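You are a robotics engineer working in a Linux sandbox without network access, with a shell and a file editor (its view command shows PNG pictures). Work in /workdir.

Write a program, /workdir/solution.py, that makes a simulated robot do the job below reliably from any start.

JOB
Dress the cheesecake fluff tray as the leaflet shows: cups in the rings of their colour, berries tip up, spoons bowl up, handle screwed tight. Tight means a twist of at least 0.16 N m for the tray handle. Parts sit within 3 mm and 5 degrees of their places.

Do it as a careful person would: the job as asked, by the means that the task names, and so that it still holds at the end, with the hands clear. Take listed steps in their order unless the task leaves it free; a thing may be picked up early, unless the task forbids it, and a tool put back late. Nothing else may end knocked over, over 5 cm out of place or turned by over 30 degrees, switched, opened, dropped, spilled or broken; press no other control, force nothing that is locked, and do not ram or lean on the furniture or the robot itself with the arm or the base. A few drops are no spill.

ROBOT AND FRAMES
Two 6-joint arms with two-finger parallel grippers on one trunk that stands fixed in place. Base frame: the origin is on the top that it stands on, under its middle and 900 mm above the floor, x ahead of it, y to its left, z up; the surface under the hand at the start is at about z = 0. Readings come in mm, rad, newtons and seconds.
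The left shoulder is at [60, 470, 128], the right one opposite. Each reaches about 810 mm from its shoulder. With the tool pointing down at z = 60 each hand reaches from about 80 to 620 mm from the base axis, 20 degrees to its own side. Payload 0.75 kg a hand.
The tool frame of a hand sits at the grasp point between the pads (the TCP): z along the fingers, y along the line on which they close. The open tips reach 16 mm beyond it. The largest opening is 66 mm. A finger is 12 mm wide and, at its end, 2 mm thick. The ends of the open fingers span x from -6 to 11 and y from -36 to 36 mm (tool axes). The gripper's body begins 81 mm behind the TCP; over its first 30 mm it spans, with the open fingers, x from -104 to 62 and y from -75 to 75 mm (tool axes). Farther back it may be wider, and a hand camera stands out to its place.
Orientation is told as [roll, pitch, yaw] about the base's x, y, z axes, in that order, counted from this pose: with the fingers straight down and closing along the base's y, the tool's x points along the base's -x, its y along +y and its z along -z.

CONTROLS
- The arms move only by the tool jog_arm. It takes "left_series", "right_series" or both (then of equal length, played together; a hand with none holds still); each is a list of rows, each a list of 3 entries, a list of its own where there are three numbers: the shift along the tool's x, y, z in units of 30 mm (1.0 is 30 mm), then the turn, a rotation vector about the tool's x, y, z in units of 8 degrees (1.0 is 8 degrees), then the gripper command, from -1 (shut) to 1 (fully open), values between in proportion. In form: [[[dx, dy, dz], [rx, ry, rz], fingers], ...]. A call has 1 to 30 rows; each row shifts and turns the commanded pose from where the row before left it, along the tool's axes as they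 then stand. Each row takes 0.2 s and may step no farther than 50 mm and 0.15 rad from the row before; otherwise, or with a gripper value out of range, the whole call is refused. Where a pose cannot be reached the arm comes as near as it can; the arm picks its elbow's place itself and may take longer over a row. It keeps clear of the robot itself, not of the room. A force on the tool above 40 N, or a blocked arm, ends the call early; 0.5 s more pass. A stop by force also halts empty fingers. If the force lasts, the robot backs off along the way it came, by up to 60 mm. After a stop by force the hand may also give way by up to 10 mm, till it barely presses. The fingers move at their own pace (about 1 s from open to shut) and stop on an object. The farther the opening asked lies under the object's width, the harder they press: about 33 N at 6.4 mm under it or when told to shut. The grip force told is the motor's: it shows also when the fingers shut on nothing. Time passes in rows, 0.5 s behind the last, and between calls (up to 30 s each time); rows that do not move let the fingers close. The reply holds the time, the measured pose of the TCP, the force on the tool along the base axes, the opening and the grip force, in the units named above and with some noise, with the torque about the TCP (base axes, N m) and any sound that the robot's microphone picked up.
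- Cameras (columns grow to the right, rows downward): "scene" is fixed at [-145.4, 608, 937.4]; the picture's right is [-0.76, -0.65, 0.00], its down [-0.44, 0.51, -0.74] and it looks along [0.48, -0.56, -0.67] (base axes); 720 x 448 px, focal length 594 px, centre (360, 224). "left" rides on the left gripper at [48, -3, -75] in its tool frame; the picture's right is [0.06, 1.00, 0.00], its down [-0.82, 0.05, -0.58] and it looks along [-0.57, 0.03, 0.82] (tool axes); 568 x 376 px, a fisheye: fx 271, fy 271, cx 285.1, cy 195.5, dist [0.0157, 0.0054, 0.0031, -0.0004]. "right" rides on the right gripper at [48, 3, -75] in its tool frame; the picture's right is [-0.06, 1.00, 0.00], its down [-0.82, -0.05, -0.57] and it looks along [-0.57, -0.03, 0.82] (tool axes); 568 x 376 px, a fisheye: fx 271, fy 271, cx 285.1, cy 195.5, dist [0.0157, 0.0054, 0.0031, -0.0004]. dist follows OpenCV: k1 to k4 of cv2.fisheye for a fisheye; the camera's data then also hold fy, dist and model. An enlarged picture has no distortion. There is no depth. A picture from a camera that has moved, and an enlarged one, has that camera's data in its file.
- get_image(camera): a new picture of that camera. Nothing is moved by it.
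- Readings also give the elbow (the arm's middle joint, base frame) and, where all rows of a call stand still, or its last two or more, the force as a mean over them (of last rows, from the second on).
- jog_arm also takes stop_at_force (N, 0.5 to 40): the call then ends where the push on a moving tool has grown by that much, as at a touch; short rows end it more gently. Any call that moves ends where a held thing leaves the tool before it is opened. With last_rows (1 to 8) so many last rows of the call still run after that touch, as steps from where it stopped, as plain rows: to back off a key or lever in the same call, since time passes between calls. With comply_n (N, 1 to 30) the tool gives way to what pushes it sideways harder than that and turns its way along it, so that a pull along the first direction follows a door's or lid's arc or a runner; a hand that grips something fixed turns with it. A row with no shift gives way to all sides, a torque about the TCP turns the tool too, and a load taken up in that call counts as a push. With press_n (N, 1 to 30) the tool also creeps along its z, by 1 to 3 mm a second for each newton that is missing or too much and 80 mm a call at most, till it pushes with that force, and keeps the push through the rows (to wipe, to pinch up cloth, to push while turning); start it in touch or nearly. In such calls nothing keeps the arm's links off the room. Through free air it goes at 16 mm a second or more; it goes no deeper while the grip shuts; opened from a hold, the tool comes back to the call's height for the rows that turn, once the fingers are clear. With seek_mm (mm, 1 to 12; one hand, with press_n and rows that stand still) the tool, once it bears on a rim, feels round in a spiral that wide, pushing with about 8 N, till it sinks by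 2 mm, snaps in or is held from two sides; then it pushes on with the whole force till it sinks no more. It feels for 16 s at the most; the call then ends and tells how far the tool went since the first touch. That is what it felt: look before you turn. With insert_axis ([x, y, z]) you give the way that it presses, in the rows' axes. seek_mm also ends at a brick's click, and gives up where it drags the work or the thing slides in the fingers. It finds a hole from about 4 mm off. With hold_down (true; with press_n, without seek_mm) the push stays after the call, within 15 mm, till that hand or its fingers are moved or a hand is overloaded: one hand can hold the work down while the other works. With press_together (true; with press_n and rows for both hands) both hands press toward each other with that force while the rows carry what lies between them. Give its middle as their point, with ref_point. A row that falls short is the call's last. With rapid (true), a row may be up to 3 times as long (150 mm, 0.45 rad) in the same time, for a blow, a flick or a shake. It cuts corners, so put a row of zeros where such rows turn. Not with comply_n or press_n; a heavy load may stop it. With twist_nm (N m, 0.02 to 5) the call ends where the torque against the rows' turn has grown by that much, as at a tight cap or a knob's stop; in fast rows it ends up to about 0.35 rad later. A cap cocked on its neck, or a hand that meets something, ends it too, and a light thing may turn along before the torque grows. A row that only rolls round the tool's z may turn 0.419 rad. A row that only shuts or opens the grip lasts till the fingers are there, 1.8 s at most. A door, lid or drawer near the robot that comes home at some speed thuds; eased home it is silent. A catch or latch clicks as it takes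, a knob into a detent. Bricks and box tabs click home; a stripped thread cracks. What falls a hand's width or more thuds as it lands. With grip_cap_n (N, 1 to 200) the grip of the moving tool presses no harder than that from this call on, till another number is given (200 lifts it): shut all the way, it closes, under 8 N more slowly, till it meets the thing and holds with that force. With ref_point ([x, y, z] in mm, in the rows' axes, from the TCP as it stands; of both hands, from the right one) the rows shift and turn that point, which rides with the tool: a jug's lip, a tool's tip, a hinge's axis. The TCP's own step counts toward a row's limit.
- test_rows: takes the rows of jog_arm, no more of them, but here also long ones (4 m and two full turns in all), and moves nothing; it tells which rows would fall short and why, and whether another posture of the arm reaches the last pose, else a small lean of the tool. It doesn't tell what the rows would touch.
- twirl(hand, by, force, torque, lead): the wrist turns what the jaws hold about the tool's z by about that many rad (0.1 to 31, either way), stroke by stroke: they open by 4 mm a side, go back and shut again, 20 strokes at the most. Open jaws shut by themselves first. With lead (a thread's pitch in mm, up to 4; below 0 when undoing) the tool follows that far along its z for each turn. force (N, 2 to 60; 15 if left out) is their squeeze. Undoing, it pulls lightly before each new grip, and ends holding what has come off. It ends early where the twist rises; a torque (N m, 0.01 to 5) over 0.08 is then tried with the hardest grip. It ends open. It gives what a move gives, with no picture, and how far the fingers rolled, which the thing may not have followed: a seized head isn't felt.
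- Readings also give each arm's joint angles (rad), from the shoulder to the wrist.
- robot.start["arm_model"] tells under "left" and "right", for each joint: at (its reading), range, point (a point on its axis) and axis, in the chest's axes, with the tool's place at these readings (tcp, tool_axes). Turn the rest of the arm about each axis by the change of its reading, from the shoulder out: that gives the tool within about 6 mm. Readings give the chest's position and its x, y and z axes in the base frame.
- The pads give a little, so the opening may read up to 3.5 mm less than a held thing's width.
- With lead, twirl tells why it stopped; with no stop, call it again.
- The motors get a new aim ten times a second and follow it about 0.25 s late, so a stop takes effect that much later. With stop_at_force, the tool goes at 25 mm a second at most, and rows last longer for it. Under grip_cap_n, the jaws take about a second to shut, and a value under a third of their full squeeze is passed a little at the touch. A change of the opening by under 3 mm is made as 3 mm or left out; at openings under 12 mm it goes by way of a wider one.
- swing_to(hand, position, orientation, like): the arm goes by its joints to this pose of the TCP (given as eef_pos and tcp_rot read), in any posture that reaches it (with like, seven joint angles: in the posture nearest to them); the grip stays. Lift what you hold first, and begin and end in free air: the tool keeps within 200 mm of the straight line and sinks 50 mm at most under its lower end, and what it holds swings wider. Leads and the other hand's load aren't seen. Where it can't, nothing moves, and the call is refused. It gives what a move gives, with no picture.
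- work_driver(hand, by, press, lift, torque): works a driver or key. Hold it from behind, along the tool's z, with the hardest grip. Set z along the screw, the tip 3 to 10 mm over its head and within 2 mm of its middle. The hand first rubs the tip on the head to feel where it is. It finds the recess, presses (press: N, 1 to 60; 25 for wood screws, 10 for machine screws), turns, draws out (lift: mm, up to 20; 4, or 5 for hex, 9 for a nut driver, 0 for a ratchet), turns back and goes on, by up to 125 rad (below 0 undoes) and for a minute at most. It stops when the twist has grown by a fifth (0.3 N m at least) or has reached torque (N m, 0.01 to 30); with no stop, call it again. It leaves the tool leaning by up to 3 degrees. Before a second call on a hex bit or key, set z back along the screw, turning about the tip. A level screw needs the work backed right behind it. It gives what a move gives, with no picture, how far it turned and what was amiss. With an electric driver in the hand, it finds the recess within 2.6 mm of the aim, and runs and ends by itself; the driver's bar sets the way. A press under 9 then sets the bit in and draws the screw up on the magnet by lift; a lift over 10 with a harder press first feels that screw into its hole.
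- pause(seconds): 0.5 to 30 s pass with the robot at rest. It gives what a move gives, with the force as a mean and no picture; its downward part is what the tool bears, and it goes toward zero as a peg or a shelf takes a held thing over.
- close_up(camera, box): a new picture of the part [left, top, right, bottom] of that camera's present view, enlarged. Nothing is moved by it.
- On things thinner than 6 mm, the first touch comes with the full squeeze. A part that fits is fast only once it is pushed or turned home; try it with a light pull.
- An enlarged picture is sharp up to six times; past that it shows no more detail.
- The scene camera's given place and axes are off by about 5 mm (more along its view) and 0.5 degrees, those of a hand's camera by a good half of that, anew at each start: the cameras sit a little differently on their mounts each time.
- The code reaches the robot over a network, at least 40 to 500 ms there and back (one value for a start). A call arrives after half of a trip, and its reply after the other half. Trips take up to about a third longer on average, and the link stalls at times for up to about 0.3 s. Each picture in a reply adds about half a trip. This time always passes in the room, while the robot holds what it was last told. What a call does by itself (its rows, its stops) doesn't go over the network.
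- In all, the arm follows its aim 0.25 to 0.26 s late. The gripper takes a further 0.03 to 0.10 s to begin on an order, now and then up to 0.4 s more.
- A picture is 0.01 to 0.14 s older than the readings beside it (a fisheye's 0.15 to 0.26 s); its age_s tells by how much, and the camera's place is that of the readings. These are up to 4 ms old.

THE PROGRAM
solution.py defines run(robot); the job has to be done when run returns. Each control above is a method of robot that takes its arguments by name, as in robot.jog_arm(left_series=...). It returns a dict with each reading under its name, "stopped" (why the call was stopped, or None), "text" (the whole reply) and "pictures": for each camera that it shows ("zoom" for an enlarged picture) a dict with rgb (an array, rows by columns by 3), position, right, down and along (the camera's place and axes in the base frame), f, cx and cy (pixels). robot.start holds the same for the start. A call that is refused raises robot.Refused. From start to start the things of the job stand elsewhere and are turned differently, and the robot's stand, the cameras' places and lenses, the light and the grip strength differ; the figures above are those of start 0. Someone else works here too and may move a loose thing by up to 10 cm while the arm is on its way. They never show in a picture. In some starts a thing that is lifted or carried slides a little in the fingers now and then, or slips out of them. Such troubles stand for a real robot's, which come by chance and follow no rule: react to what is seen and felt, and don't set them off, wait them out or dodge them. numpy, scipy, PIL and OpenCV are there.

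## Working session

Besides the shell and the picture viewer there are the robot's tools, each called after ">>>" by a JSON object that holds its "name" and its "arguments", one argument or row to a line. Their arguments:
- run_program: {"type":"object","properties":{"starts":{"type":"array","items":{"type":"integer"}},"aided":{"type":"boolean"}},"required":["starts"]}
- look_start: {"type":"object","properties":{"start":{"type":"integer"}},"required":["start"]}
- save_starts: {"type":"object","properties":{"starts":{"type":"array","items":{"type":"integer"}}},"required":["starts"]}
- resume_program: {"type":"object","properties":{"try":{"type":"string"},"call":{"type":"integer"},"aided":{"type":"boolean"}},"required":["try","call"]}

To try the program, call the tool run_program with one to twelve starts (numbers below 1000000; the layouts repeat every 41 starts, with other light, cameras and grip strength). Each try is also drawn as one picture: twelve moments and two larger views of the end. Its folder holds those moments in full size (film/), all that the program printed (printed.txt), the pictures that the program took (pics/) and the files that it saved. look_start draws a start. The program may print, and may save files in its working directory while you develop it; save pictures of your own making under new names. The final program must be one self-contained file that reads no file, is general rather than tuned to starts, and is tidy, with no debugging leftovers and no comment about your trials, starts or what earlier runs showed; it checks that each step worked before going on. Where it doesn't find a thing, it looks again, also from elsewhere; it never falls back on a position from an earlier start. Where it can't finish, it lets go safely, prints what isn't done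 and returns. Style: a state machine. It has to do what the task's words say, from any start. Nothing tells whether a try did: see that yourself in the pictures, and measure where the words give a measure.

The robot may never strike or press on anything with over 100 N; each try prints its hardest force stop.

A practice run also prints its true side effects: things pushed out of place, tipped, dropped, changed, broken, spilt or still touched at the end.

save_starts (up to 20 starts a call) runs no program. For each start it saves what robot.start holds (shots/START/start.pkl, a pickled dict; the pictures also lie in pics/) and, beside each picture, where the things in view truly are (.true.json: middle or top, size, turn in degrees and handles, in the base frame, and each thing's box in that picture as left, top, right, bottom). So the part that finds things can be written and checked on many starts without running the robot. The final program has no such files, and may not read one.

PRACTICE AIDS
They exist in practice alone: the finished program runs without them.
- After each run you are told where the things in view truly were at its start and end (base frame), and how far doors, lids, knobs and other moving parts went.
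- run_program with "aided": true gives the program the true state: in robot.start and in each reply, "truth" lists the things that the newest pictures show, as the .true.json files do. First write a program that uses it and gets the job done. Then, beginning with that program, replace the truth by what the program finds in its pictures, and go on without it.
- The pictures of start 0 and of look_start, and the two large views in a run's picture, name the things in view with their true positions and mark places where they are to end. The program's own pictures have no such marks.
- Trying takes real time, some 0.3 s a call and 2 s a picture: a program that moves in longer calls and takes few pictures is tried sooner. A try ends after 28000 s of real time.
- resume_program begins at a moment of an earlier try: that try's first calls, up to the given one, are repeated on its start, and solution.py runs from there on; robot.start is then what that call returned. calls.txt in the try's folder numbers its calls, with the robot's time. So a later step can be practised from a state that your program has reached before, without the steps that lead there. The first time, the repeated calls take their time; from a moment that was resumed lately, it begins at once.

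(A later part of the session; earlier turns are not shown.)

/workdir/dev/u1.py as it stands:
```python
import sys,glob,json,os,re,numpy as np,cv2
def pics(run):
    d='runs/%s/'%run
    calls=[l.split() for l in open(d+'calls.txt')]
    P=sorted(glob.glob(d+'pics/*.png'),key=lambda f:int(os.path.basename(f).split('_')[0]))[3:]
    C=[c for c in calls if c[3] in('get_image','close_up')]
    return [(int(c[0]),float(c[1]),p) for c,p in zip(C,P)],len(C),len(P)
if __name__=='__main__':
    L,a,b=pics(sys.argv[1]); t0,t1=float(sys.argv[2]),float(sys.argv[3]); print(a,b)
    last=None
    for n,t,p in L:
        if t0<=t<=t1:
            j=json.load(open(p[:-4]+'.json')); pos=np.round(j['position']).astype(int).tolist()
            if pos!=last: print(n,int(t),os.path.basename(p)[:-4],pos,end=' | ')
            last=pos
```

>>> {"name": "run_program", "arguments": {
  "starts": [1000,1013,2027,3041,4055,5069,6083,7097,8111,9125],
  "aided": false
}}

```text
start 1000: the program ran to its end; ended at 1831 s after 1479 calls; force stops 0; side effects: none; picture: runs/039_start1000/film.png
truly, at the start (base frame, mm): round serving tray middle [325.0, 40.0, 87.0], turned -90.0 degrees; vanilla fluff cup middle [430.0, 360.0, 98.0], turned -90.0 degrees; strawberry fluff cup middle [335.0, 255.0, 98.0], turned -90.0 degrees; cocoa fluff cup middle [240.0, 360.0, 98.0], turned -90.0 degrees; vanilla fluff cup middle [240.0, 255.0, 98.0], turned -90.0 degrees; strawberry fluff cup middle [335.0, 360.0, 98.0], turned -90.0 degrees; cocoa fluff cup middle [430.0, 255.0, 98.0], turned -90.0 degrees; tasting spoon middle [435.0, -144.0, 116.0], turned -90.0 degrees; tasting spoon middle [435.0, -178.0, 116.0], turned -90.0 degrees; tasting spoon middle [435.0,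 -212.0, 116.0], turned -90.0 degrees; tasting spoon middle [435.0, -246.0, 116.0], turned -90.0 degrees; tasting spoon middle [435.0, -280.0, 116.0], turned -90.0 degrees; garnish berry middle [345.0, -161.0, 81.0], turned -90.0 degrees; garnish berry middle [346.0, -222.0, 81.0], turned -20.0 degrees; garnish berry middle [345.0, -284.0, 81.0], turned 50.0 degrees; garnish berry middle [282.0, -160.0, 81.0], turned 120.0 degrees
truly, at the end (base frame, mm): round serving tray middle [325.0, 41.0, 87.0], turned -90.0 degrees; vanilla fluff cup middle [326.0, 121.0, 107.0], turned -122.0 degrees; strawberry fluff cup middle [256.0, 82.0, 107.0], turned -93.0 degrees; cocoa fluff cup middle [395.0, 81.0, 107.0], turned -100.0 degrees; vanilla fluff cup middle [325.0, -38.0, 107.0], turned -89.0 degrees; strawberry fluff cup middle [396.0, 0.0, 107.0], turned -120.0 degrees; cocoa fluff cup middle [257.0, 1.0, 107.0], turned -127.0 degrees; tasting spoon middle [273.0, -51.0, 134.0], turned -91.0 degrees; tasting spoon middle [377.0, -47.0, 134.0], turned -91.0 degrees; tasting spoon middle [222.0, 43.0, 134.0], turned -92.0 degrees; tasting spoon middle [430.0, 43.0, 134.0], turned -91.0 degrees; tasting spoon middle [274.0, 133.0, 134.0], turned -91.0 degrees; tasting spoon middle [378.0, 128.0, 134.0], turned -87.0 degrees; garnish berry middle [327.0, -38.0, 150.0], turned -132.0 degrees; garnish berry middle [396.0, 0.0, 150.0], turned 0.0 degrees; garnish berry middle [256.0, 83.0, 150.0], turned 70.0 degrees
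In carry: the left arm was stopped in row 6 (left hand): the held thing left the tool; the commanded pose is now the measured one.
The spoon sits 5.5 mm off.
In grip: the right arm was stopped in row 4 (right hand): the held thing left the tool; the commanded pose is now the measured one.
In carry: the fingers do not hold the berry.
In lower: the berry does not go into its seat.
The berry sits 2.2 mm off.
The berry sits 2.4 mm off.
The berry sits 2.3 mm off.
The berry sits 2.1 mm off.
The tray is dressed.

start 1013: the program ran to its end; ended at 1478 s after 905 calls; force stops 0; side effects: none; picture: runs/039_start1013/film.png
truly, at the start (base frame, mm): round serving tray middle [325.0, -10.0, 87.0], turned -90.0 degrees; vanilla fluff cup middle [430.0, 310.0, 98.0], turned -90.0 degrees; strawberry fluff cup middle [335.0, 205.0, 98.0], turned -90.0 degrees; cocoa fluff cup middle [240.0, 310.0, 98.0], turned -90.0 degrees; vanilla fluff cup middle [240.0, 205.0, 98.0], turned -90.0 degrees; strawberry fluff cup middle [335.0, 310.0, 98.0], turned -90.0 degrees; cocoa fluff cup middle [430.0, 205.0, 98.0], turned -90.0 degrees; tasting spoon middle [435.0, -194.0, 116.0], turned -90.0 degrees; tasting spoon middle [435.0, -228.0, 116.0], turned -90.0 degrees; tasting spoon middle [435.0, -262.0, 116.0], turned -90.0 degrees; tasting spoon middle [435.0, -296.0, 116.0], turned -90.0 degrees; tasting spoon middle [435.0, -330.0, 116.0], turned -90.0 degrees; tasting spoon middle [435.0, -364.0, 116.0], turned -90.0 degrees; garnish berry middle [345.0, -211.0, 81.0], turned -90.0 degrees; garnish berry middle [345.0, -272.0, 81.0], turned -20.0 degrees; garnish berry middle [345.0, -334.0, 81.0], turned 50.0 degrees
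truly, at the end (base frame, mm): round serving tray middle [323.0, -13.0, 87.0], turned -91.0 degrees; vanilla fluff cup middle [324.0, 67.0, 107.0], turned -141.0 degrees; strawberry fluff cup middle [255.0, 28.0, 107.0], turned -121.0 degrees; cocoa fluff cup middle [254.0, -52.0, 107.0], turned -111.0 degrees; vanilla fluff cup middle [324.0, -93.0, 107.0], turned -101.0 degrees; strawberry fluff cup middle [393.0, -53.0, 107.0], turned -131.0 degrees; cocoa fluff cup middle [393.0, 26.0, 107.0], turned -100.0 degrees; tasting spoon middle [271.0, -103.0, 134.0], turned -91.0 degrees; tasting spoon middle [374.0, -105.0, 134.0], turned -92.0 degrees; tasting spoon middle [219.0, -9.0, 134.0], turned -91.0 degrees; tasting spoon middle [426.0, -13.0, 134.0], turned -92.0 degrees; tasting spoon middle [272.0, 77.0, 134.0], turned -91.0 degrees; tasting spoon middle [376.0, 79.0, 134.0], turned -91.0 degrees; garnish berry middle [324.0, -91.0, 150.0], turned -120.0 degrees; garnish berry middle [254.0, -52.0, 150.0], turned 39.0 degrees; garnish berry middle [255.0, 27.0, 150.0], turned 70.0 degrees
The berry sits 2.4 mm off.
The berry sits 3.4 mm off.
The berry sits 1.8 mm off.
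The berry sits 2.2 mm off.
In lower: the handle does not go into its seat.
The tray is dressed.

start 2027: the program ran to its end; ended at 1459 s after 869 calls; force stops 0; side effects: none; picture: runs/039_start2027/film.png
truly, at the start (base frame, mm): round serving tray middle [325.0, -10.0, 87.0], turned -90.0 degrees; vanilla fluff cup middle [430.0, 310.0, 98.0], turned -90.0 degrees; strawberry fluff cup middle [335.0, 205.0, 98.0], turned -90.0 degrees; cocoa fluff cup middle [240.0, 310.0, 98.0], turned -90.0 degrees; vanilla fluff cup middle [240.0, 205.0, 98.0], turned -90.0 degrees; strawberry fluff cup middle [335.0, 310.0, 98.0], turned -90.0 degrees; cocoa fluff cup middle [430.0, 205.0, 98.0], turned -90.0 degrees; tasting spoon middle [435.0, -228.0, 116.0], turned -90.0 degrees; tasting spoon middle [435.0, -262.0, 116.0], turned -90.0 degrees; tasting spoon middle [435.0, -296.0, 116.0], turned -90.0 degrees; tasting spoon middle [435.0, -330.0, 116.0], turned -90.0 degrees; tasting spoon middle [435.0, -364.0, 116.0], turned -90.0 degrees; garnish berry middle [345.0, -210.0, 81.0], turned -90.0 degrees; garnish berry middle [346.0, -272.0, 81.0], turned -20.0 degrees; garnish berry middle [345.0, -333.0, 81.0], turned 50.0 degrees; garnish berry middle [282.0, -210.0, 81.0], turned 120.0 degrees
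truly, at the end (base frame, mm): round serving tray middle [324.0, -10.0, 87.0], turned -90.0 degrees; vanilla fluff cup middle [324.0, 70.0, 107.0], turned -142.0 degrees; strawberry fluff cup middle [255.0, 30.0, 107.0], turned -120.0 degrees; cocoa fluff cup middle [255.0, -50.0, 107.0], turned -110.0 degrees; vanilla fluff cup middle [324.0, -91.0, 107.0], turned -90.0 degrees; strawberry fluff cup middle [394.0, -51.0, 107.0], turned -130.0 degrees; cocoa fluff cup middle [394.0, 30.0, 107.0], turned -100.0 degrees; tasting spoon middle [272.0, -102.0, 134.0], turned -89.0 degrees; tasting spoon middle [377.0, -100.0, 134.0], turned -90.0 degrees; tasting spoon middle [220.0, -8.0, 134.0], turned -90.0 degrees; tasting spoon middle [428.0, -8.0, 134.0], turned -90.0 degrees; tasting spoon middle [273.0, 82.0, 134.0], turned -90.0 degrees; tasting spoon middle [377.0, 82.0, 134.0], turned -90.0 degrees; garnish berry middle [324.0, -90.0, 150.0], turned -119.0 degrees; garnish berry middle [255.0, -49.0, 150.0], turned 52.0 degrees; garnish berry middle [256.0, 30.0, 150.0], turned 70.0 degrees
The cup is not where it should be.
The berry sits 2.0 mm off.
The berry sits 3.0 mm off.
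The berry sits 2.6 mm off.
The berry sits 2.0 mm off.
The tray is dressed.

start 3041: the program ran to its end; ended at 1561 s after 1093 calls; force stops 0; side effects: none; picture: runs/039_start3041/film.png
truly, at the start (base frame, mm): round serving tray middle [325.0, 40.0, 87.0], turned -90.0 degrees; vanilla fluff cup middle [430.0, 360.0, 98.0], turned -90.0 degrees; strawberry fluff cup middle [335.0, 255.0, 98.0], turned -90.0 degrees; cocoa fluff cup middle [240.0, 360.0, 98.0], turned -90.0 degrees; vanilla fluff cup middle [240.0, 255.0, 98.0], turned -90.0 degrees; strawberry fluff cup middle [335.0, 360.0, 98.0], turned -90.0 degrees; cocoa fluff cup middle [430.0, 255.0, 98.0], turned -90.0 degrees; tasting spoon middle [435.0, -144.0, 116.0], turned -90.0 degrees; tasting spoon middle [435.0, -178.0, 116.0], turned -90.0 degrees; tasting spoon middle [435.0, -212.0, 116.0], turned -90.0 degrees; tasting spoon middle [435.0, -246.0, 116.0], turned -90.0 degrees; tasting spoon middle [435.0, -280.0, 116.0], turned -90.0 degrees; tasting spoon middle [435.0, -314.0, 116.0], turned -90.0 degrees; garnish berry middle [345.0, -161.0, 81.0], turned -90.0 degrees; garnish berry middle [346.0, -222.0, 81.0], turned -20.0 degrees; garnish berry middle [345.0, -284.0, 81.0], turned 50.0 degrees
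truly, at the end (base frame, mm): round serving tray middle [325.0, 41.0, 87.0], turned -90.0 degrees; vanilla fluff cup middle [325.0, 120.0, 107.0], turned -120.0 degrees; strawberry fluff cup middle [256.0, 82.0, 107.0], turned -100.0 degrees; cocoa fluff cup middle [395.0, 80.0, 107.0], turned -110.0 degrees; vanilla fluff cup middle [326.0, -39.0, 107.0], turned -90.0 degrees; strawberry fluff cup middle [395.0, 1.0, 107.0], turned -120.0 degrees; cocoa fluff cup middle [256.0, 0.0, 107.0], turned -130.0 degrees; tasting spoon middle [273.0, -47.0, 134.0], turned -90.0 degrees; tasting spoon middle [377.0, -47.0, 134.0], turned -92.0 degrees; tasting spoon middle [221.0, 43.0, 134.0], turned -91.0 degrees; tasting spoon middle [429.0, 43.0, 134.0], turned -90.0 degrees; tasting spoon middle [273.0, 133.0, 134.0], turned -89.0 degrees; tasting spoon middle [377.0, 133.0, 134.0], turned -90.0 degrees; garnish berry middle [326.0, -38.0, 150.0], turned -129.0 degrees; garnish berry middle [394.0, 2.0, 150.0], turned 2.0 degrees; garnish berry middle [256.0, 83.0, 150.0], turned 71.0 degrees
In lower: the spoon does not go into its seat.
In lower: the spoon does not go into its seat.
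The berry sits 1.9 mm off.
The berry sits 2.9 mm off.
The berry sits 4.9 mm off.
The berry sits 3.3 mm off.
The tray is dressed.

start 4055: the program ran to its end; ended at 1326 s after 987 calls; force stops 0; side effects: none; picture: runs/039_start4055/film.png
truly, at the start (base frame, mm): round serving tray middle [325.0, -10.0, 87.0], turned -90.0 degrees; vanilla fluff cup middle [430.0, 310.0, 98.0], turned -90.0 degrees; strawberry fluff cup middle [335.0, 205.0, 98.0], turned -90.0 degrees; cocoa fluff cup middle [240.0, 310.0, 98.0], turned -90.0 degrees; vanilla fluff cup middle [240.0, 205.0, 98.0], turned -90.0 degrees; strawberry fluff cup middle [335.0, 310.0, 98.0], turned -90.0 degrees; cocoa fluff cup middle [430.0, 205.0, 98.0], turned -90.0 degrees; tasting spoon middle [435.0, -194.0, 116.0], turned -90.0 degrees; tasting spoon middle [435.0, -228.0, 116.0], turned -90.0 degrees; tasting spoon middle [435.0, -262.0, 116.0], turned -90.0 degrees; tasting spoon middle [435.0, -296.0, 116.0], turned -90.0 degrees; tasting spoon middle [435.0, -330.0, 116.0], turned -90.0 degrees; tasting spoon middle [435.0, -364.0, 116.0], turned -90.0 degrees; garnish berry middle [345.0, -210.0, 81.0], turned -90.0 degrees; garnish berry middle [346.0, -272.0, 81.0], turned -20.0 degrees; garnish berry middle [345.0, -333.0, 81.0], turned 50.0 degrees
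truly, at the end (base frame, mm): round serving tray middle [325.0, -10.0, 87.0], turned -90.0 degrees; vanilla fluff cup middle [326.0, 70.0, 107.0], turned -140.0 degrees; strawberry fluff cup middle [256.0, 31.0, 107.0], turned -120.0 degrees; cocoa fluff cup middle [256.0, -50.0, 107.0], turned -107.0 degrees; vanilla fluff cup middle [325.0, -91.0, 107.0], turned -101.0 degrees; strawberry fluff cup middle [394.0, -50.0, 107.0], turned -128.0 degrees; cocoa fluff cup middle [395.0, 30.0, 107.0], turned -100.0 degrees; tasting spoon middle [274.0, -98.0, 134.0], turned -91.0 degrees; tasting spoon middle [378.0, -99.0, 134.0], turned -91.0 degrees; tasting spoon middle [221.0, -8.0, 134.0], turned -90.0 degrees; tasting spoon middle [429.0, -8.0, 134.0], turned -90.0 degrees; tasting spoon middle [273.0, 83.0, 134.0], turned -87.0 degrees; tasting spoon middle [378.0, 83.0, 134.0], turned -92.0 degrees; garnish berry middle [326.0, -91.0, 150.0], turned -121.0 degrees; garnish berry middle [256.0, -50.0, 150.0], turned 50.0 degrees; garnish berry middle [256.0, 31.0, 150.0], turned 70.0 degrees
The berry sits 2.4 mm off.
The berry sits 3.5 mm off.
The tray is dressed.

start 5069: the program ran to its end; ended at 3287 s after 1759 calls; force stops 0; side effects: none; picture: runs/039_start5069/film.png
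truly, at the start (base frame, mm): round serving tray middle [325.0, -10.0, 87.0], turned -90.0 degrees; vanilla fluff cup middle [430.0, 310.0, 98.0], turned -90.0 degrees; strawberry fluff cup middle [335.0, 205.0, 98.0], turned -90.0 degrees; cocoa fluff cup middle [240.0, 310.0, 98.0], turned -90.0 degrees; vanilla fluff cup middle [240.0, 205.0, 98.0], turned -90.0 degrees; strawberry fluff cup middle [335.0, 310.0, 98.0], turned -90.0 degrees; cocoa fluff cup middle [430.0, 205.0, 98.0], turned -90.0 degrees; tasting spoon middle [435.0, -194.0, 116.0], turned -90.0 degrees; tasting spoon middle [435.0, -228.0, 116.0], turned -90.0 degrees; tasting spoon middle [435.0, -262.0, 116.0], turned -90.0 degrees; tasting spoon middle [435.0, -296.0, 116.0], turned -90.0 degrees; tasting spoon middle [435.0, -330.0, 116.0], turned -90.0 degrees; tasting spoon middle [435.0, -364.0, 116.0], turned -90.0 degrees; garnish berry middle [345.0, -211.0, 81.0], turned -90.0 degrees; garnish berry middle [345.0, -272.0, 81.0], turned -20.0 degrees; garnish berry middle [345.0, -334.0, 81.0], turned 50.0 degrees
truly, at the end (base frame, mm): round serving tray middle [325.0, -10.0, 87.0], turned -90.0 degrees; vanilla fluff cup middle [326.0, 70.0, 107.0], turned -141.0 degrees; strawberry fluff cup middle [257.0, 30.0, 107.0], turned -125.0 degrees; cocoa fluff cup middle [257.0, -51.0, 107.0], turned -110.0 degrees; vanilla fluff cup middle [325.0, -90.0, 107.0], turned -80.0 degrees; strawberry fluff cup middle [395.0, -50.0, 107.0], turned -121.0 degrees; cocoa fluff cup middle [394.0, 31.0, 107.0], turned -102.0 degrees; tasting spoon middle [273.0, -101.0, 134.0], turned -91.0 degrees; tasting spoon middle [377.0, -98.0, 134.0], turned -91.0 degrees; tasting spoon middle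 [221.0, -8.0, 134.0], turned -89.0 degrees; tasting spoon middle [425.0, -6.0, 133.0], turned -131.0 degrees; tasting spoon middle [273.0, 79.0, 134.0], turned -90.0 degrees; tasting spoon middle [377.0, 82.0, 134.0], turned -89.0 degrees; garnish berry middle [327.0, -90.0, 150.0], turned -120.0 degrees; garnish berry middle [255.0, -50.0, 150.0], turned 40.0 degrees; garnish berry middle [258.0, 30.0, 150.0], turned 70.0 degrees
The berry sits 3.3 mm off.
The berry sits 2.1 mm off.
The berry sits 2.1 mm off.
The berry sits 4.6 mm off.
The berry sits 1.7 mm off.
The berry sits 2.2 mm off.
The handle is not where it should be.
The handle is not where it should be.
In search: the right arm was short of its aim.
In search: the right arm was short of its aim.
The spoon sits 5.9 mm off.
The berry sits 6.6 mm off.
The berry sits 6.2 mm off.
The berry is not where it should be.
Not done: berry, handle, tightening the handle.

start 6083: the program ran to its end; ended at 6 s after 1 calls; force stops 0; side effects: none; picture: runs/039_start6083/film.png
truly, at the start (base frame, mm): round serving tray middle [325.0, -10.0, 87.0], turned -90.0 degrees; vanilla fluff cup middle [430.0, 310.0, 98.0], turned -90.0 degrees; strawberry fluff cup middle [335.0, 205.0, 98.0], turned -90.0 degrees; cocoa fluff cup middle [240.0, 310.0, 98.0], turned -90.0 degrees; vanilla fluff cup middle [240.0, 205.0, 98.0], turned -90.0 degrees; strawberry fluff cup middle [335.0, 310.0, 98.0], turned -90.0 degrees; cocoa fluff cup middle [430.0, 205.0, 98.0], turned -90.0 degrees; tasting spoon middle [435.0, -194.0, 116.0], turned -90.0 degrees; tasting spoon middle [435.0, -228.0, 116.0], turned -90.0 degrees; tasting spoon middle [435.0, -262.0, 116.0], turned -90.0 degrees; tasting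 spoon middle [435.0, -296.0, 116.0], turned -90.0 degrees; tasting spoon middle [435.0, -330.0, 116.0], turned -90.0 degrees; tasting spoon middle [435.0, -364.0, 116.0], turned -90.0 degrees; garnish berry middle [345.0, -211.0, 81.0], turned -90.0 degrees; garnish berry middle [345.0, -272.0, 81.0], turned -20.0 degrees; garnish berry middle [345.0, -334.0, 81.0], turned 50.0 degrees
truly, at the end (base frame, mm): round serving tray middle [325.0, -10.0, 87.0], turned -90.0 degrees; vanilla fluff cup middle [430.0, 310.0, 98.0], turned -90.0 degrees; strawberry fluff cup middle [335.0, 205.0, 98.0], turned -90.0 degrees; cocoa fluff cup middle [240.0, 310.0, 98.0], turned -90.0 degrees; vanilla fluff cup middle [240.0, 205.0, 98.0], turned -90.0 degrees; strawberry fluff cup middle [335.0, 310.0, 98.0], turned -90.0 degrees; cocoa fluff cup middle [430.0, 205.0, 98.0], turned -90.0 degrees; tasting spoon middle [435.0, -194.0, 116.0], turned -90.0 degrees; tasting spoon middle [435.0, -228.0, 116.0], turned -90.0 degrees; tasting spoon middle [435.0, -262.0, 116.0], turned -90.0 degrees; tasting spoon middle [435.0, -296.0, 116.0], turned -90.0 degrees; tasting spoon middle [435.0, -330.0, 116.0], turned -90.0 degrees; tasting spoon middle [435.0, -364.0, 116.0], turned -90.0 degrees; garnish berry middle [345.0, -211.0, 81.0], turned -90.0 degrees; garnish berry middle [345.0, -272.0, 81.0], turned -20.0 degrees; garnish berry middle [345.0, -334.0, 81.0], turned 50.0 degrees
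In survey: no clear way for the left hand.
In survey: no clear way for the left hand.
In survey: no clear way for the left hand.
Not done: anything.

start 7097: the program ran to its end; ended at 1664 s after 1062 calls; force stops 0; side effects: none; picture: runs/039_start7097/film.png
truly, at the start (base frame, mm): round serving tray middle [325.0, -10.0, 87.0], turned -90.0 degrees; vanilla fluff cup middle [430.0, 310.0, 98.0], turned -90.0 degrees; strawberry fluff cup middle [335.0, 205.0, 98.0], turned -90.0 degrees; cocoa fluff cup middle [240.0, 310.0, 98.0], turned -90.0 degrees; vanilla fluff cup middle [240.0, 205.0, 98.0], turned -90.0 degrees; strawberry fluff cup middle [335.0, 310.0, 98.0], turned -90.0 degrees; cocoa fluff cup middle [430.0, 205.0, 98.0], turned -90.0 degrees; tasting spoon middle [435.0, -194.0, 116.0], turned -90.0 degrees; tasting spoon middle [435.0, -228.0, 116.0], turned -90.0 degrees; tasting spoon middle [435.0, -262.0, 116.0], turned -90.0 degrees; tasting spoon middle [435.0, -296.0, 116.0], turned -90.0 degrees; tasting spoon middle [435.0, -330.0, 116.0], turned -90.0 degrees; tasting spoon middle [435.0, -364.0, 116.0], turned -90.0 degrees; garnish berry middle [345.0, -210.0, 81.0], turned -90.0 degrees; garnish berry middle [346.0, -272.0, 81.0], turned -20.0 degrees; garnish berry middle [345.0, -333.0, 81.0], turned 50.0 degrees
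truly, at the end (base frame, mm): round serving tray middle [327.0, -8.0, 87.0], turned -90.0 degrees; vanilla fluff cup middle [327.0, 71.0, 107.0], turned -140.0 degrees; strawberry fluff cup middle [258.0, 31.0, 107.0], turned -120.0 degrees; cocoa fluff cup middle [257.0, -48.0, 107.0], turned -121.0 degrees; vanilla fluff cup middle [327.0, -89.0, 107.0], turned -100.0 degrees; strawberry fluff cup middle [396.0, -48.0, 107.0], turned -130.0 degrees; cocoa fluff cup middle [396.0, 32.0, 107.0], turned -100.0 degrees; tasting spoon middle [275.0, -96.0, 134.0], turned -92.0 degrees; tasting spoon middle [223.0, -6.0, 134.0], turned -92.0 degrees; tasting spoon middle [379.0, -100.0, 134.0], turned -92.0 degrees; tasting spoon middle [275.0, 80.0, 134.0], turned -92.0 degrees; tasting spoon middle [431.0, -10.0, 134.0], turned -90.0 degrees; tasting spoon middle [379.0, 84.0, 134.0], turned -91.0 degrees; garnish berry middle [256.0, -48.0, 150.0], turned -31.0 degrees; garnish berry middle [327.0, -88.0, 150.0], turned -40.0 degrees; garnish berry middle [396.0, -48.0, 150.0], turned 80.0 degrees
The spoon sits 5.6 mm off.
The spoon sits 5.5 mm off.
The spoon sits 6.2 mm off.
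The spoon sits 6.1 mm off.
The spoon sits 6.2 mm off.
The berry sits 2.7 mm off.
The berry sits 3.3 mm off.
The berry sits 2.0 mm off.
The tray is dressed.

start 8111: the program ran to its end; ended at 1463 s after 954 calls; force stops 0; side effects: none; picture: runs/039_start8111/film.png
truly, at the start (base frame, mm): round serving tray middle [325.0, -10.0, 87.0], turned -90.0 degrees; vanilla fluff cup middle [430.0, 310.0, 98.0], turned -90.0 degrees; strawberry fluff cup middle [335.0, 205.0, 98.0], turned -90.0 degrees; cocoa fluff cup middle [240.0, 310.0, 98.0], turned -90.0 degrees; vanilla fluff cup middle [240.0, 205.0, 98.0], turned -90.0 degrees; strawberry fluff cup middle [335.0, 310.0, 98.0], turned -90.0 degrees; cocoa fluff cup middle [430.0, 205.0, 98.0], turned -90.0 degrees; tasting spoon middle [435.0, -194.0, 116.0], turned -90.0 degrees; tasting spoon middle [435.0, -228.0, 116.0], turned -90.0 degrees; tasting spoon middle [435.0, -262.0, 116.0], turned -90.0 degrees; tasting spoon middle [435.0, -296.0, 116.0], turned -90.0 degrees; tasting spoon middle [435.0, -330.0, 116.0], turned -90.0 degrees; tasting spoon middle [435.0, -364.0, 116.0], turned -90.0 degrees; garnish berry middle [345.0, -211.0, 81.0], turned -90.0 degrees; garnish berry middle [345.0, -272.0, 81.0], turned -20.0 degrees; garnish berry middle [345.0, -334.0, 81.0], turned 50.0 degrees
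truly, at the end (base frame, mm): round serving tray middle [323.0, -12.0, 87.0], turned -90.0 degrees; vanilla fluff cup middle [324.0, 68.0, 107.0], turned -143.0 degrees; strawberry fluff cup middle [254.0, 28.0, 107.0], turned -121.0 degrees; cocoa fluff cup middle [254.0, -52.0, 107.0], turned -110.0 degrees; vanilla fluff cup middle [323.0, -93.0, 107.0], turned -93.0 degrees; strawberry fluff cup middle [392.0, -53.0, 107.0], turned -130.0 degrees; cocoa fluff cup middle [393.0, 27.0, 107.0], turned -100.0 degrees; tasting spoon middle [270.0, -100.0, 134.0], turned -90.0 degrees; tasting spoon middle [374.0, -101.0, 134.0], turned -90.0 degrees; tasting spoon middle [219.0, -9.0, 134.0], turned -91.0 degrees; tasting spoon middle [427.0, -13.0, 134.0], turned -91.0 degrees; tasting spoon middle [272.0, 80.0, 134.0], turned -90.0 degrees; tasting spoon middle [376.0, 80.0, 134.0], turned -90.0 degrees; garnish berry middle [322.0, -92.0, 150.0], turned -124.0 degrees; garnish berry middle [254.0, -52.0, 150.0], turned 50.0 degrees; garnish berry middle [254.0, 28.0, 150.0], turned 70.0 degrees
The spoon sits 4.4 mm off.
The berry sits 1.5 mm off.
The berry sits 3.1 mm off.
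The berry sits 1.6 mm off.
The berry sits 1.5 mm off.
The berry sits 2.3 mm off.
The tray is dressed.

start 9125: the program ran to its end; ended at 1685 s after 1042 calls; force stops 0; side effects: none; picture: runs/039_start9125/film.png
truly, at the start (base frame, mm): round serving tray middle [325.0, -10.0, 87.0], turned -90.0 degrees; vanilla fluff cup middle [430.0, 310.0, 98.0], turned -90.0 degrees; strawberry fluff cup middle [335.0, 205.0, 98.0], turned -90.0 degrees; cocoa fluff cup middle [240.0, 310.0, 98.0], turned -90.0 degrees; vanilla fluff cup middle [240.0, 205.0, 98.0], turned -90.0 degrees; strawberry fluff cup middle [335.0, 310.0, 98.0], turned -90.0 degrees; cocoa fluff cup middle [430.0, 205.0, 98.0], turned -90.0 degrees; tasting spoon middle [435.0, -194.0, 116.0], turned -90.0 degrees; tasting spoon middle [435.0, -228.0, 116.0], turned -90.0 degrees; tasting spoon middle [435.0, -262.0, 116.0], turned -90.0 degrees; tasting spoon middle [435.0, -296.0, 116.0], turned -90.0 degrees; tasting spoon middle [435.0, -330.0, 116.0], turned -90.0 degrees; garnish berry middle [345.0, -211.0, 81.0], turned -90.0 degrees; garnish berry middle [345.0, -272.0, 81.0], turned -20.0 degrees; garnish berry middle [345.0, -334.0, 81.0], turned 50.0 degrees; garnish berry middle [282.0, -210.0, 81.0], turned 120.0 degrees
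truly, at the end (base frame, mm): round serving tray middle [324.0, -10.0, 87.0], turned -90.0 degrees; vanilla fluff cup middle [324.0, 70.0, 107.0], turned -141.0 degrees; strawberry fluff cup middle [254.0, 31.0, 107.0], turned -120.0 degrees; cocoa fluff cup middle [255.0, -50.0, 107.0], turned -110.0 degrees; vanilla fluff cup middle [324.0, -91.0, 107.0], turned -80.0 degrees; strawberry fluff cup middle [393.0, -50.0, 107.0], turned -118.0 degrees; cocoa fluff cup middle [393.0, 29.0, 107.0], turned -101.0 degrees; tasting spoon middle [272.0, -100.0, 134.0], turned -91.0 degrees; tasting spoon middle [376.0, -103.0, 134.0], turned -92.0 degrees; tasting spoon middle [220.0, -12.0, 134.0], turned -92.0 degrees; tasting spoon middle [428.0, -9.0, 134.0], turned -91.0 degrees; tasting spoon middle [272.0, 80.0, 134.0], turned -91.0 degrees; tasting spoon middle [376.0, 78.0, 134.0], turned -91.0 degrees; garnish berry middle [324.0, -91.0, 150.0], turned -121.0 degrees; garnish berry middle [255.0, -50.0, 150.0], turned 54.0 degrees; garnish berry middle [253.0, 30.0, 150.0], turned 69.0 degrees
In carry: the left arm was stopped in row 12 (left hand): the held thing left the tool; the commanded pose is now the measured one.
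The spoon sits 5.5 mm off.
The spoon sits 4.4 mm off.
The berry sits 2.6 mm off.
The berry sits 1.7 mm off.
The berry sits 2.4 mm off.
The tray is dressed.
```

```bash
cd /workdir && cat runs/039_start6083/calls.txt && ls runs/039_start6083/pics && python3 dev/u1.py 039_start5069 1050 1750 | cut -c1-5000
```

```text
1 5.7 s jog_arm
000_left.json
000_left.png
000_right.json
000_right.png
000_scene.json
000_scene.png
745 745
645 1050 695_zoom [358, 98, 237] | 648 1053 698_zoom [358, 98, 220] | 667 1076 718_left [357, 103, 257] | 680 1099 731_right [194, -23, 256] | 694 1119 745_right [289, 4, 254] | 697 1124 748_right [248, -48, 312] | 699 1129 750_right [293, -85, 312] | 702 1133 754_right [304, -195, 306] | 704 1133 756_right [303, -195, 306] | 713 1145 765_left [262, 41, 313] | 715 1149 767_left [308, 77, 312] | 717 1153 769_left [316, 181, 304] | 727 1172 779_zoom [322, -82, 316] | 729 1175 781_zoom [390, -41, 315] | 731 1178 783_zoom [249, -44, 315] | 734 1187 786_zoom [380, 59, 321] | 736 1190 788_zoom [263, 31, 319] | 738 1192 791_zoom [332, 72, 320] | 747 1210 800_left [355, 106, 258] | 750 1215 803_left [262, 40, 313] | 752 1219 805_left [307, 77, 312] | 754 1223 807_left [315, 180, 305] | 755 1224 808_zoom [315, 181, 305] | 764 1234 817_right [249, -47, 310] | 766 1239 819_right [294, -85, 313] | 769 1243 822_right [304, -194, 306] | 776 1246 829_zoom [304, -195, 306] | 780 1261 834_zoom [320, -80, 314] | 782 1263 836_zoom [390, -42, 316] | 784 1266 838_zoom [248, -42, 315] | 787 1275 841_zoom [261, 32, 320] | 789 1278 843_zoom [389, 48, 320] | 791 1280 845_zoom [333, 73, 319] | 800 1298 854_left [356, 107, 258] | 804 1302 858_left [262, 41, 313] | 806 1307 860_left [306, 76, 312] | 808 1310 862_left [316, 181, 304] | 814 1313 868_zoom [316, 181, 305] | 817 1322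 871_right [249, -48, 310] | 819 1326 873_right [294, -85, 312] | 822 1330 877_right [304, -194, 306] | 829 1333 884_zoom [304, -195, 306] | 832 1347 887_zoom [321, -80, 315] | 834 1350 889_zoom [391, -41, 316] | 836 1353 891_zoom [248, -42, 317] | 839 1361 894_zoom [261, 32, 321] | 841 1364 896_zoom [380, 60, 320] | 843 1366 898_zoom [333, 73, 319] | 846 1373 901_right [158, -400, 403] | 849 1378 904_zoom [148, -416, 298] | 856 1392 911_zoom [276, -68, 299] | 857 1393 912_right [276, -68, 298] | 860 1396 915_zoom [278, -71, 287] | 861 1397 916_right [278, -72, 287] | 877 1418 933_right [266, -87, 321] | 881 1423 937_right [213, -31, 316] | 883 1426 939_right [276, -74, 326] | 886 1430 942_right [347, -107, 318] | 890 1439 946_left [225, 23, 318] | 892 1442 948_left [272, 95, 312] | 895 1446 951_left [361, 99, 318] | 900 1471 956_zoom [386, -117, 243] | 902 1475 959_zoom [430, -174, 258] | 904 1478 961_zoom [467, -232, 244] | 906 1483 963_zoom [386, -129, 243] | 908 1487 965_zoom [445, -172, 263] | 910 1490 967_zoom [465, -247, 245] | 912 1495 969_zoom [64, -203, 180] | 914 1499 971_zoom [148, -184, 200] | 916 1502 973_zoom [199, -253, 180] | 918 1509 975_right [212, -30, 317] | 920 1512 977_right [275, -74, 327] | 923 1515 980_right [348, -108, 318] | 927 1525 984_left [224, 22, 318] | 929 1528 986_left [272, 95, 313] | 932 1531 989_left [361, 99, 318] | 937 1564 995_zoom [155, -224, 246] | 939 1567 997_zoom [239, -232, 266] | 941 1571 999_zoom [264, -317, 246] | 943 1575 1001_right [200, -285, 344] | 945 1581 1003_zoom [241, -261, 208] | 958 1609 1016_right [268, -258, 327] | 961 1612 1019_right [327, -284, 338] | 963 1616 1021_right [332, -352, 332] | 964 1616 1022_right [331, -352, 332] | 966 1636 1024_zoom [255, -248, 241] | 968 1639 1026_zoom [332, -282, 263] | 970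 1643 1028_zoom [329, -370, 242] | 972 1646 1031_right [282, -317, 344] | 974 1653 1033_zoom [367, -382, 189] | 981 1672 1040_zoom [351, -37, 283] | 984 1674 1043_zoom [352, -34, 270] | 998 1692 1057_right [346, -25, 309] | 1001 1699 1060_right [212, -31, 318] | 1003 1702 1062_right [276, -74, 326] | 1006 1705 1065_right [348, -108, 318] | 1011 1715 1070_left [224, 22, 318] | 1013 1718 1072_left [272, 95, 313] | 1016 1721 1075_left [361, 99, 318] | 1021 1744 1081_zoom [386, -126, 242] | 1023 1748 1083_zoom [446, -170, 262] | 
```

>>> {"name": "save_starts", "arguments": {
  "starts": [6083]
}}

```text
shots/6083: start.pkl, pics/000_scene.true.json, pics/000_right.true.json, pics/000_left.true.json
```

View /workdir/runs/039_start5069/film.png

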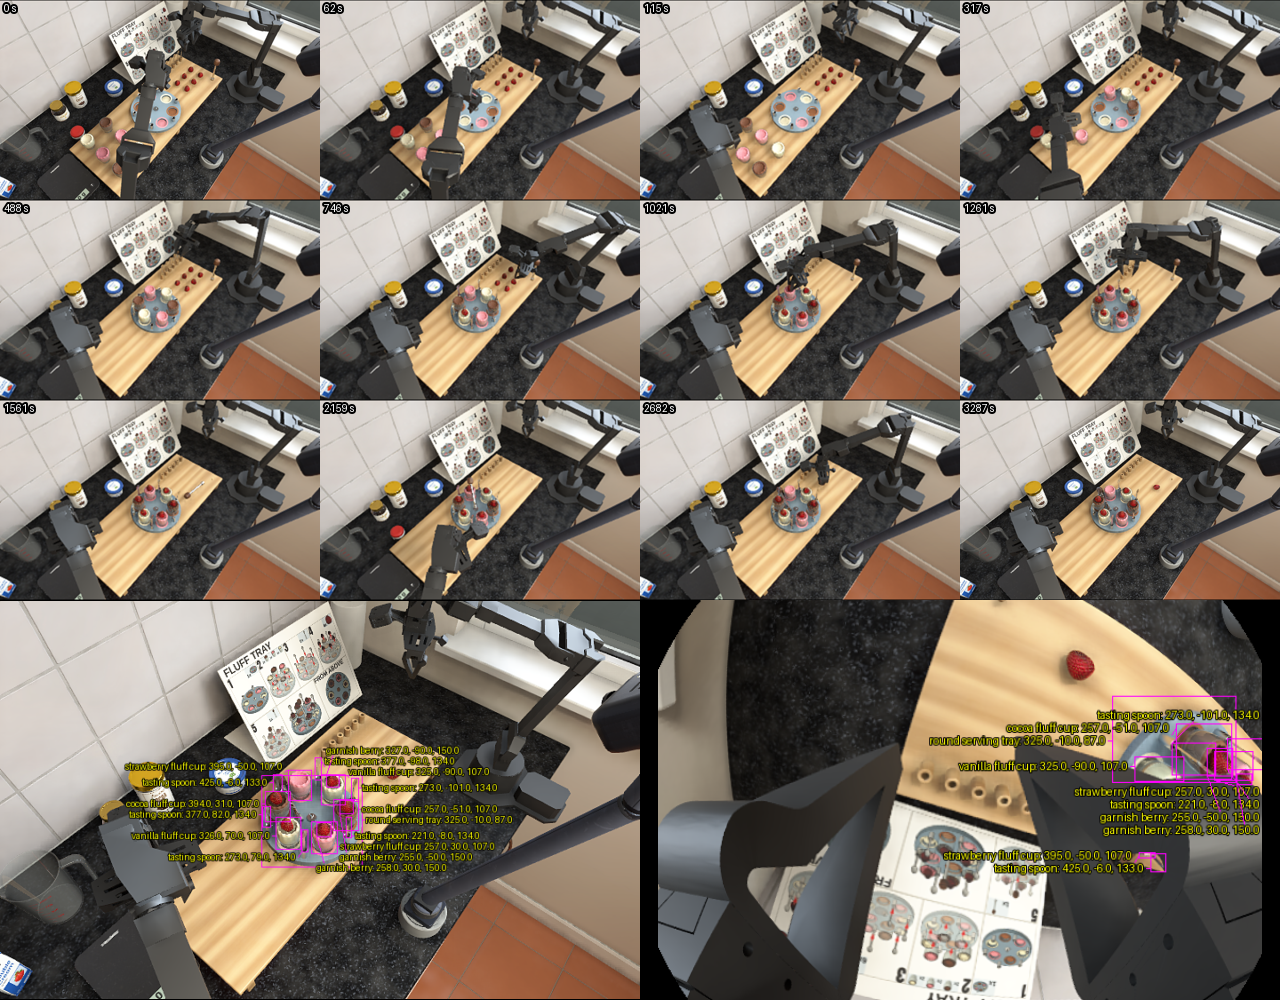

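```bash
cd /workdir; ls src; cat dev/p.sh; cat dev/build.sh; grep -n "no clear way" src/*.py; grep -n "^def \|^class \|    def " src/*arm*.py src/*rout*.py src/*room*.py 2>/dev/null | head -100; cat runs/039_start6083/printed.txt
```

```text
10_geometry.py
20_view.py
30_arm.py
40_tray.py
45_shapes.py
47_scan.py
50_room.py
60_parts.py
70_job.py
#!/bin/bash
cd /workdir; OMP_NUM_THREADS=1 OPENBLAS_NUM_THREADS=1 PYTHONPATH=/workdir/dev:$PYTHONPATH exec python3 "$@"
#!/bin/bash
# build.sh [extra files]  -> solution.py ; also dev/sol.py (library without extras)
cd /workdir; cat src/[0-9]*.py > dev/sol.py; cat src/[0-9]*.py "$@" > solution.py; python3 -m py_compile solution.py && rm -rf __pycache__
src/70_job.py:72:            raise Trouble("no clear way for the %s hand" % arm.side)
src/30_arm.py:11:class Chain:
src/30_arm.py:18:    def __init__(self, start, side):
src/30_arm.py:31:    def nominal(self, angles):
src/30_arm.py:41:    def weight_torques(self, angles):
src/30_arm.py:45:    def real(self, angles):
src/30_arm.py:53:    def shoulder(self):
src/30_arm.py:56:    def strain(self, pose):
src/30_arm.py:60:    def real_mount(self):
src/30_arm.py:63:    def solve(self, target, angles, model):
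src/30_arm.py:74:    def calibrate(self, sightings, fingers):
src/30_arm.py:103:def read_pose(reply, side):
src/30_arm.py:108:class Friction:
src/30_arm.py:117:    def __init__(self, chain):
src/30_arm.py:124:    def _terms(self, angles, side):
src/30_arm.py:130:    def lag(self, angles, side):
src/30_arm.py:133:    def side(self, angles, lag):
src/30_arm.py:138:    def forget_offset(self, origin):
src/30_arm.py:143:    def learn(self, angles, lag, side, travel):
src/30_arm.py:157:class Arm:
src/30_arm.py:160:    def __init__(self, robot, side):
src/30_arm.py:172:    def read(self, reply):
src/30_arm.py:178:    def _locate(self, pose, rough):
src/30_arm.py:183:    def pose(self):
src/30_arm.py:186:    def _view(self, take):
src/30_arm.py:196:    def posed(self, view):
src/30_arm.py:202:    def look(self):
src/30_arm.py:205:    def look_at(self, points, margin=12):
src/30_arm.py:214:    def trace(self, poses, stride=25.0, angles=None):
src/30_arm.py:232:    def within_limits(self, angles):
src/30_arm.py:240:    def reach(self, *poses):
src/30_arm.py:254:    def _rows(self, commands):
src/30_arm.py:267:    def _jog(self, rows, **options):
src/30_arm.py:274:    def move(self, *poses, stride=25.0, free=True):
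src/30_arm.py:295:    def miss(self, target, point=PINCH):
src/30_arm.py:299:    def aimed(self, target, point=PINCH):
src/30_arm.py:305:    def settle(self, target, point=PINCH, within=(0.7, 0.7, 1.5), tries=6, free=True):
src/30_arm.py:312:    def set_opening(self, opening, force=200):
src/30_arm.py:316:    def twist(self):
src/50_room.py:8:def hand_spheres(opening):
src/50_room.py:21:def arm_spheres(chain, angles):
src/50_room.py:30:def carried(pose, spheres):
src/50_room.py:34:def hand_at(point, azimuth, tilt):
src/50_room.py:40:def between(start, goal, stride):
src/50_room.py:46:def overlap(discs, spheres, gap):
src/50_room.py:52:class Room:
src/50_room.py:58:    def __init__(self, floor, posts=(), spheres=(), slab=None):
src/50_room.py:63:    def clearance(self, spheres):
src/50_room.py:84:    def along(self, poses, spheres):
src/50_room.py:88:    def admits(self, arm, path):
src/50_room.py:92:    def route(self, arm, angles, goal, spheres):
src/50_room.py:100:        def clear(pose):
src/50_room.py:105:        def passable(*poses):
src/50_room.py:109:        def gates(end):
src/50_room.py:116:        def ways():
src/50_room.py:134:    def postures(self, arm, choices, opening, way_in):
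src/50_room.py:151:class Cone:
src/50_room.py:159:    def __init__(self, arm, point, tilt):
src/50_room.py:162:    def __call__(self, *shares):
src/50_room.py:168:def vantage(arm, point, azimuth, slant, distance):
In survey: no clear way for the left hand.
In survey: no clear way for the left hand.
In survey: no clear way for the left hand.
Not done: anything.
```

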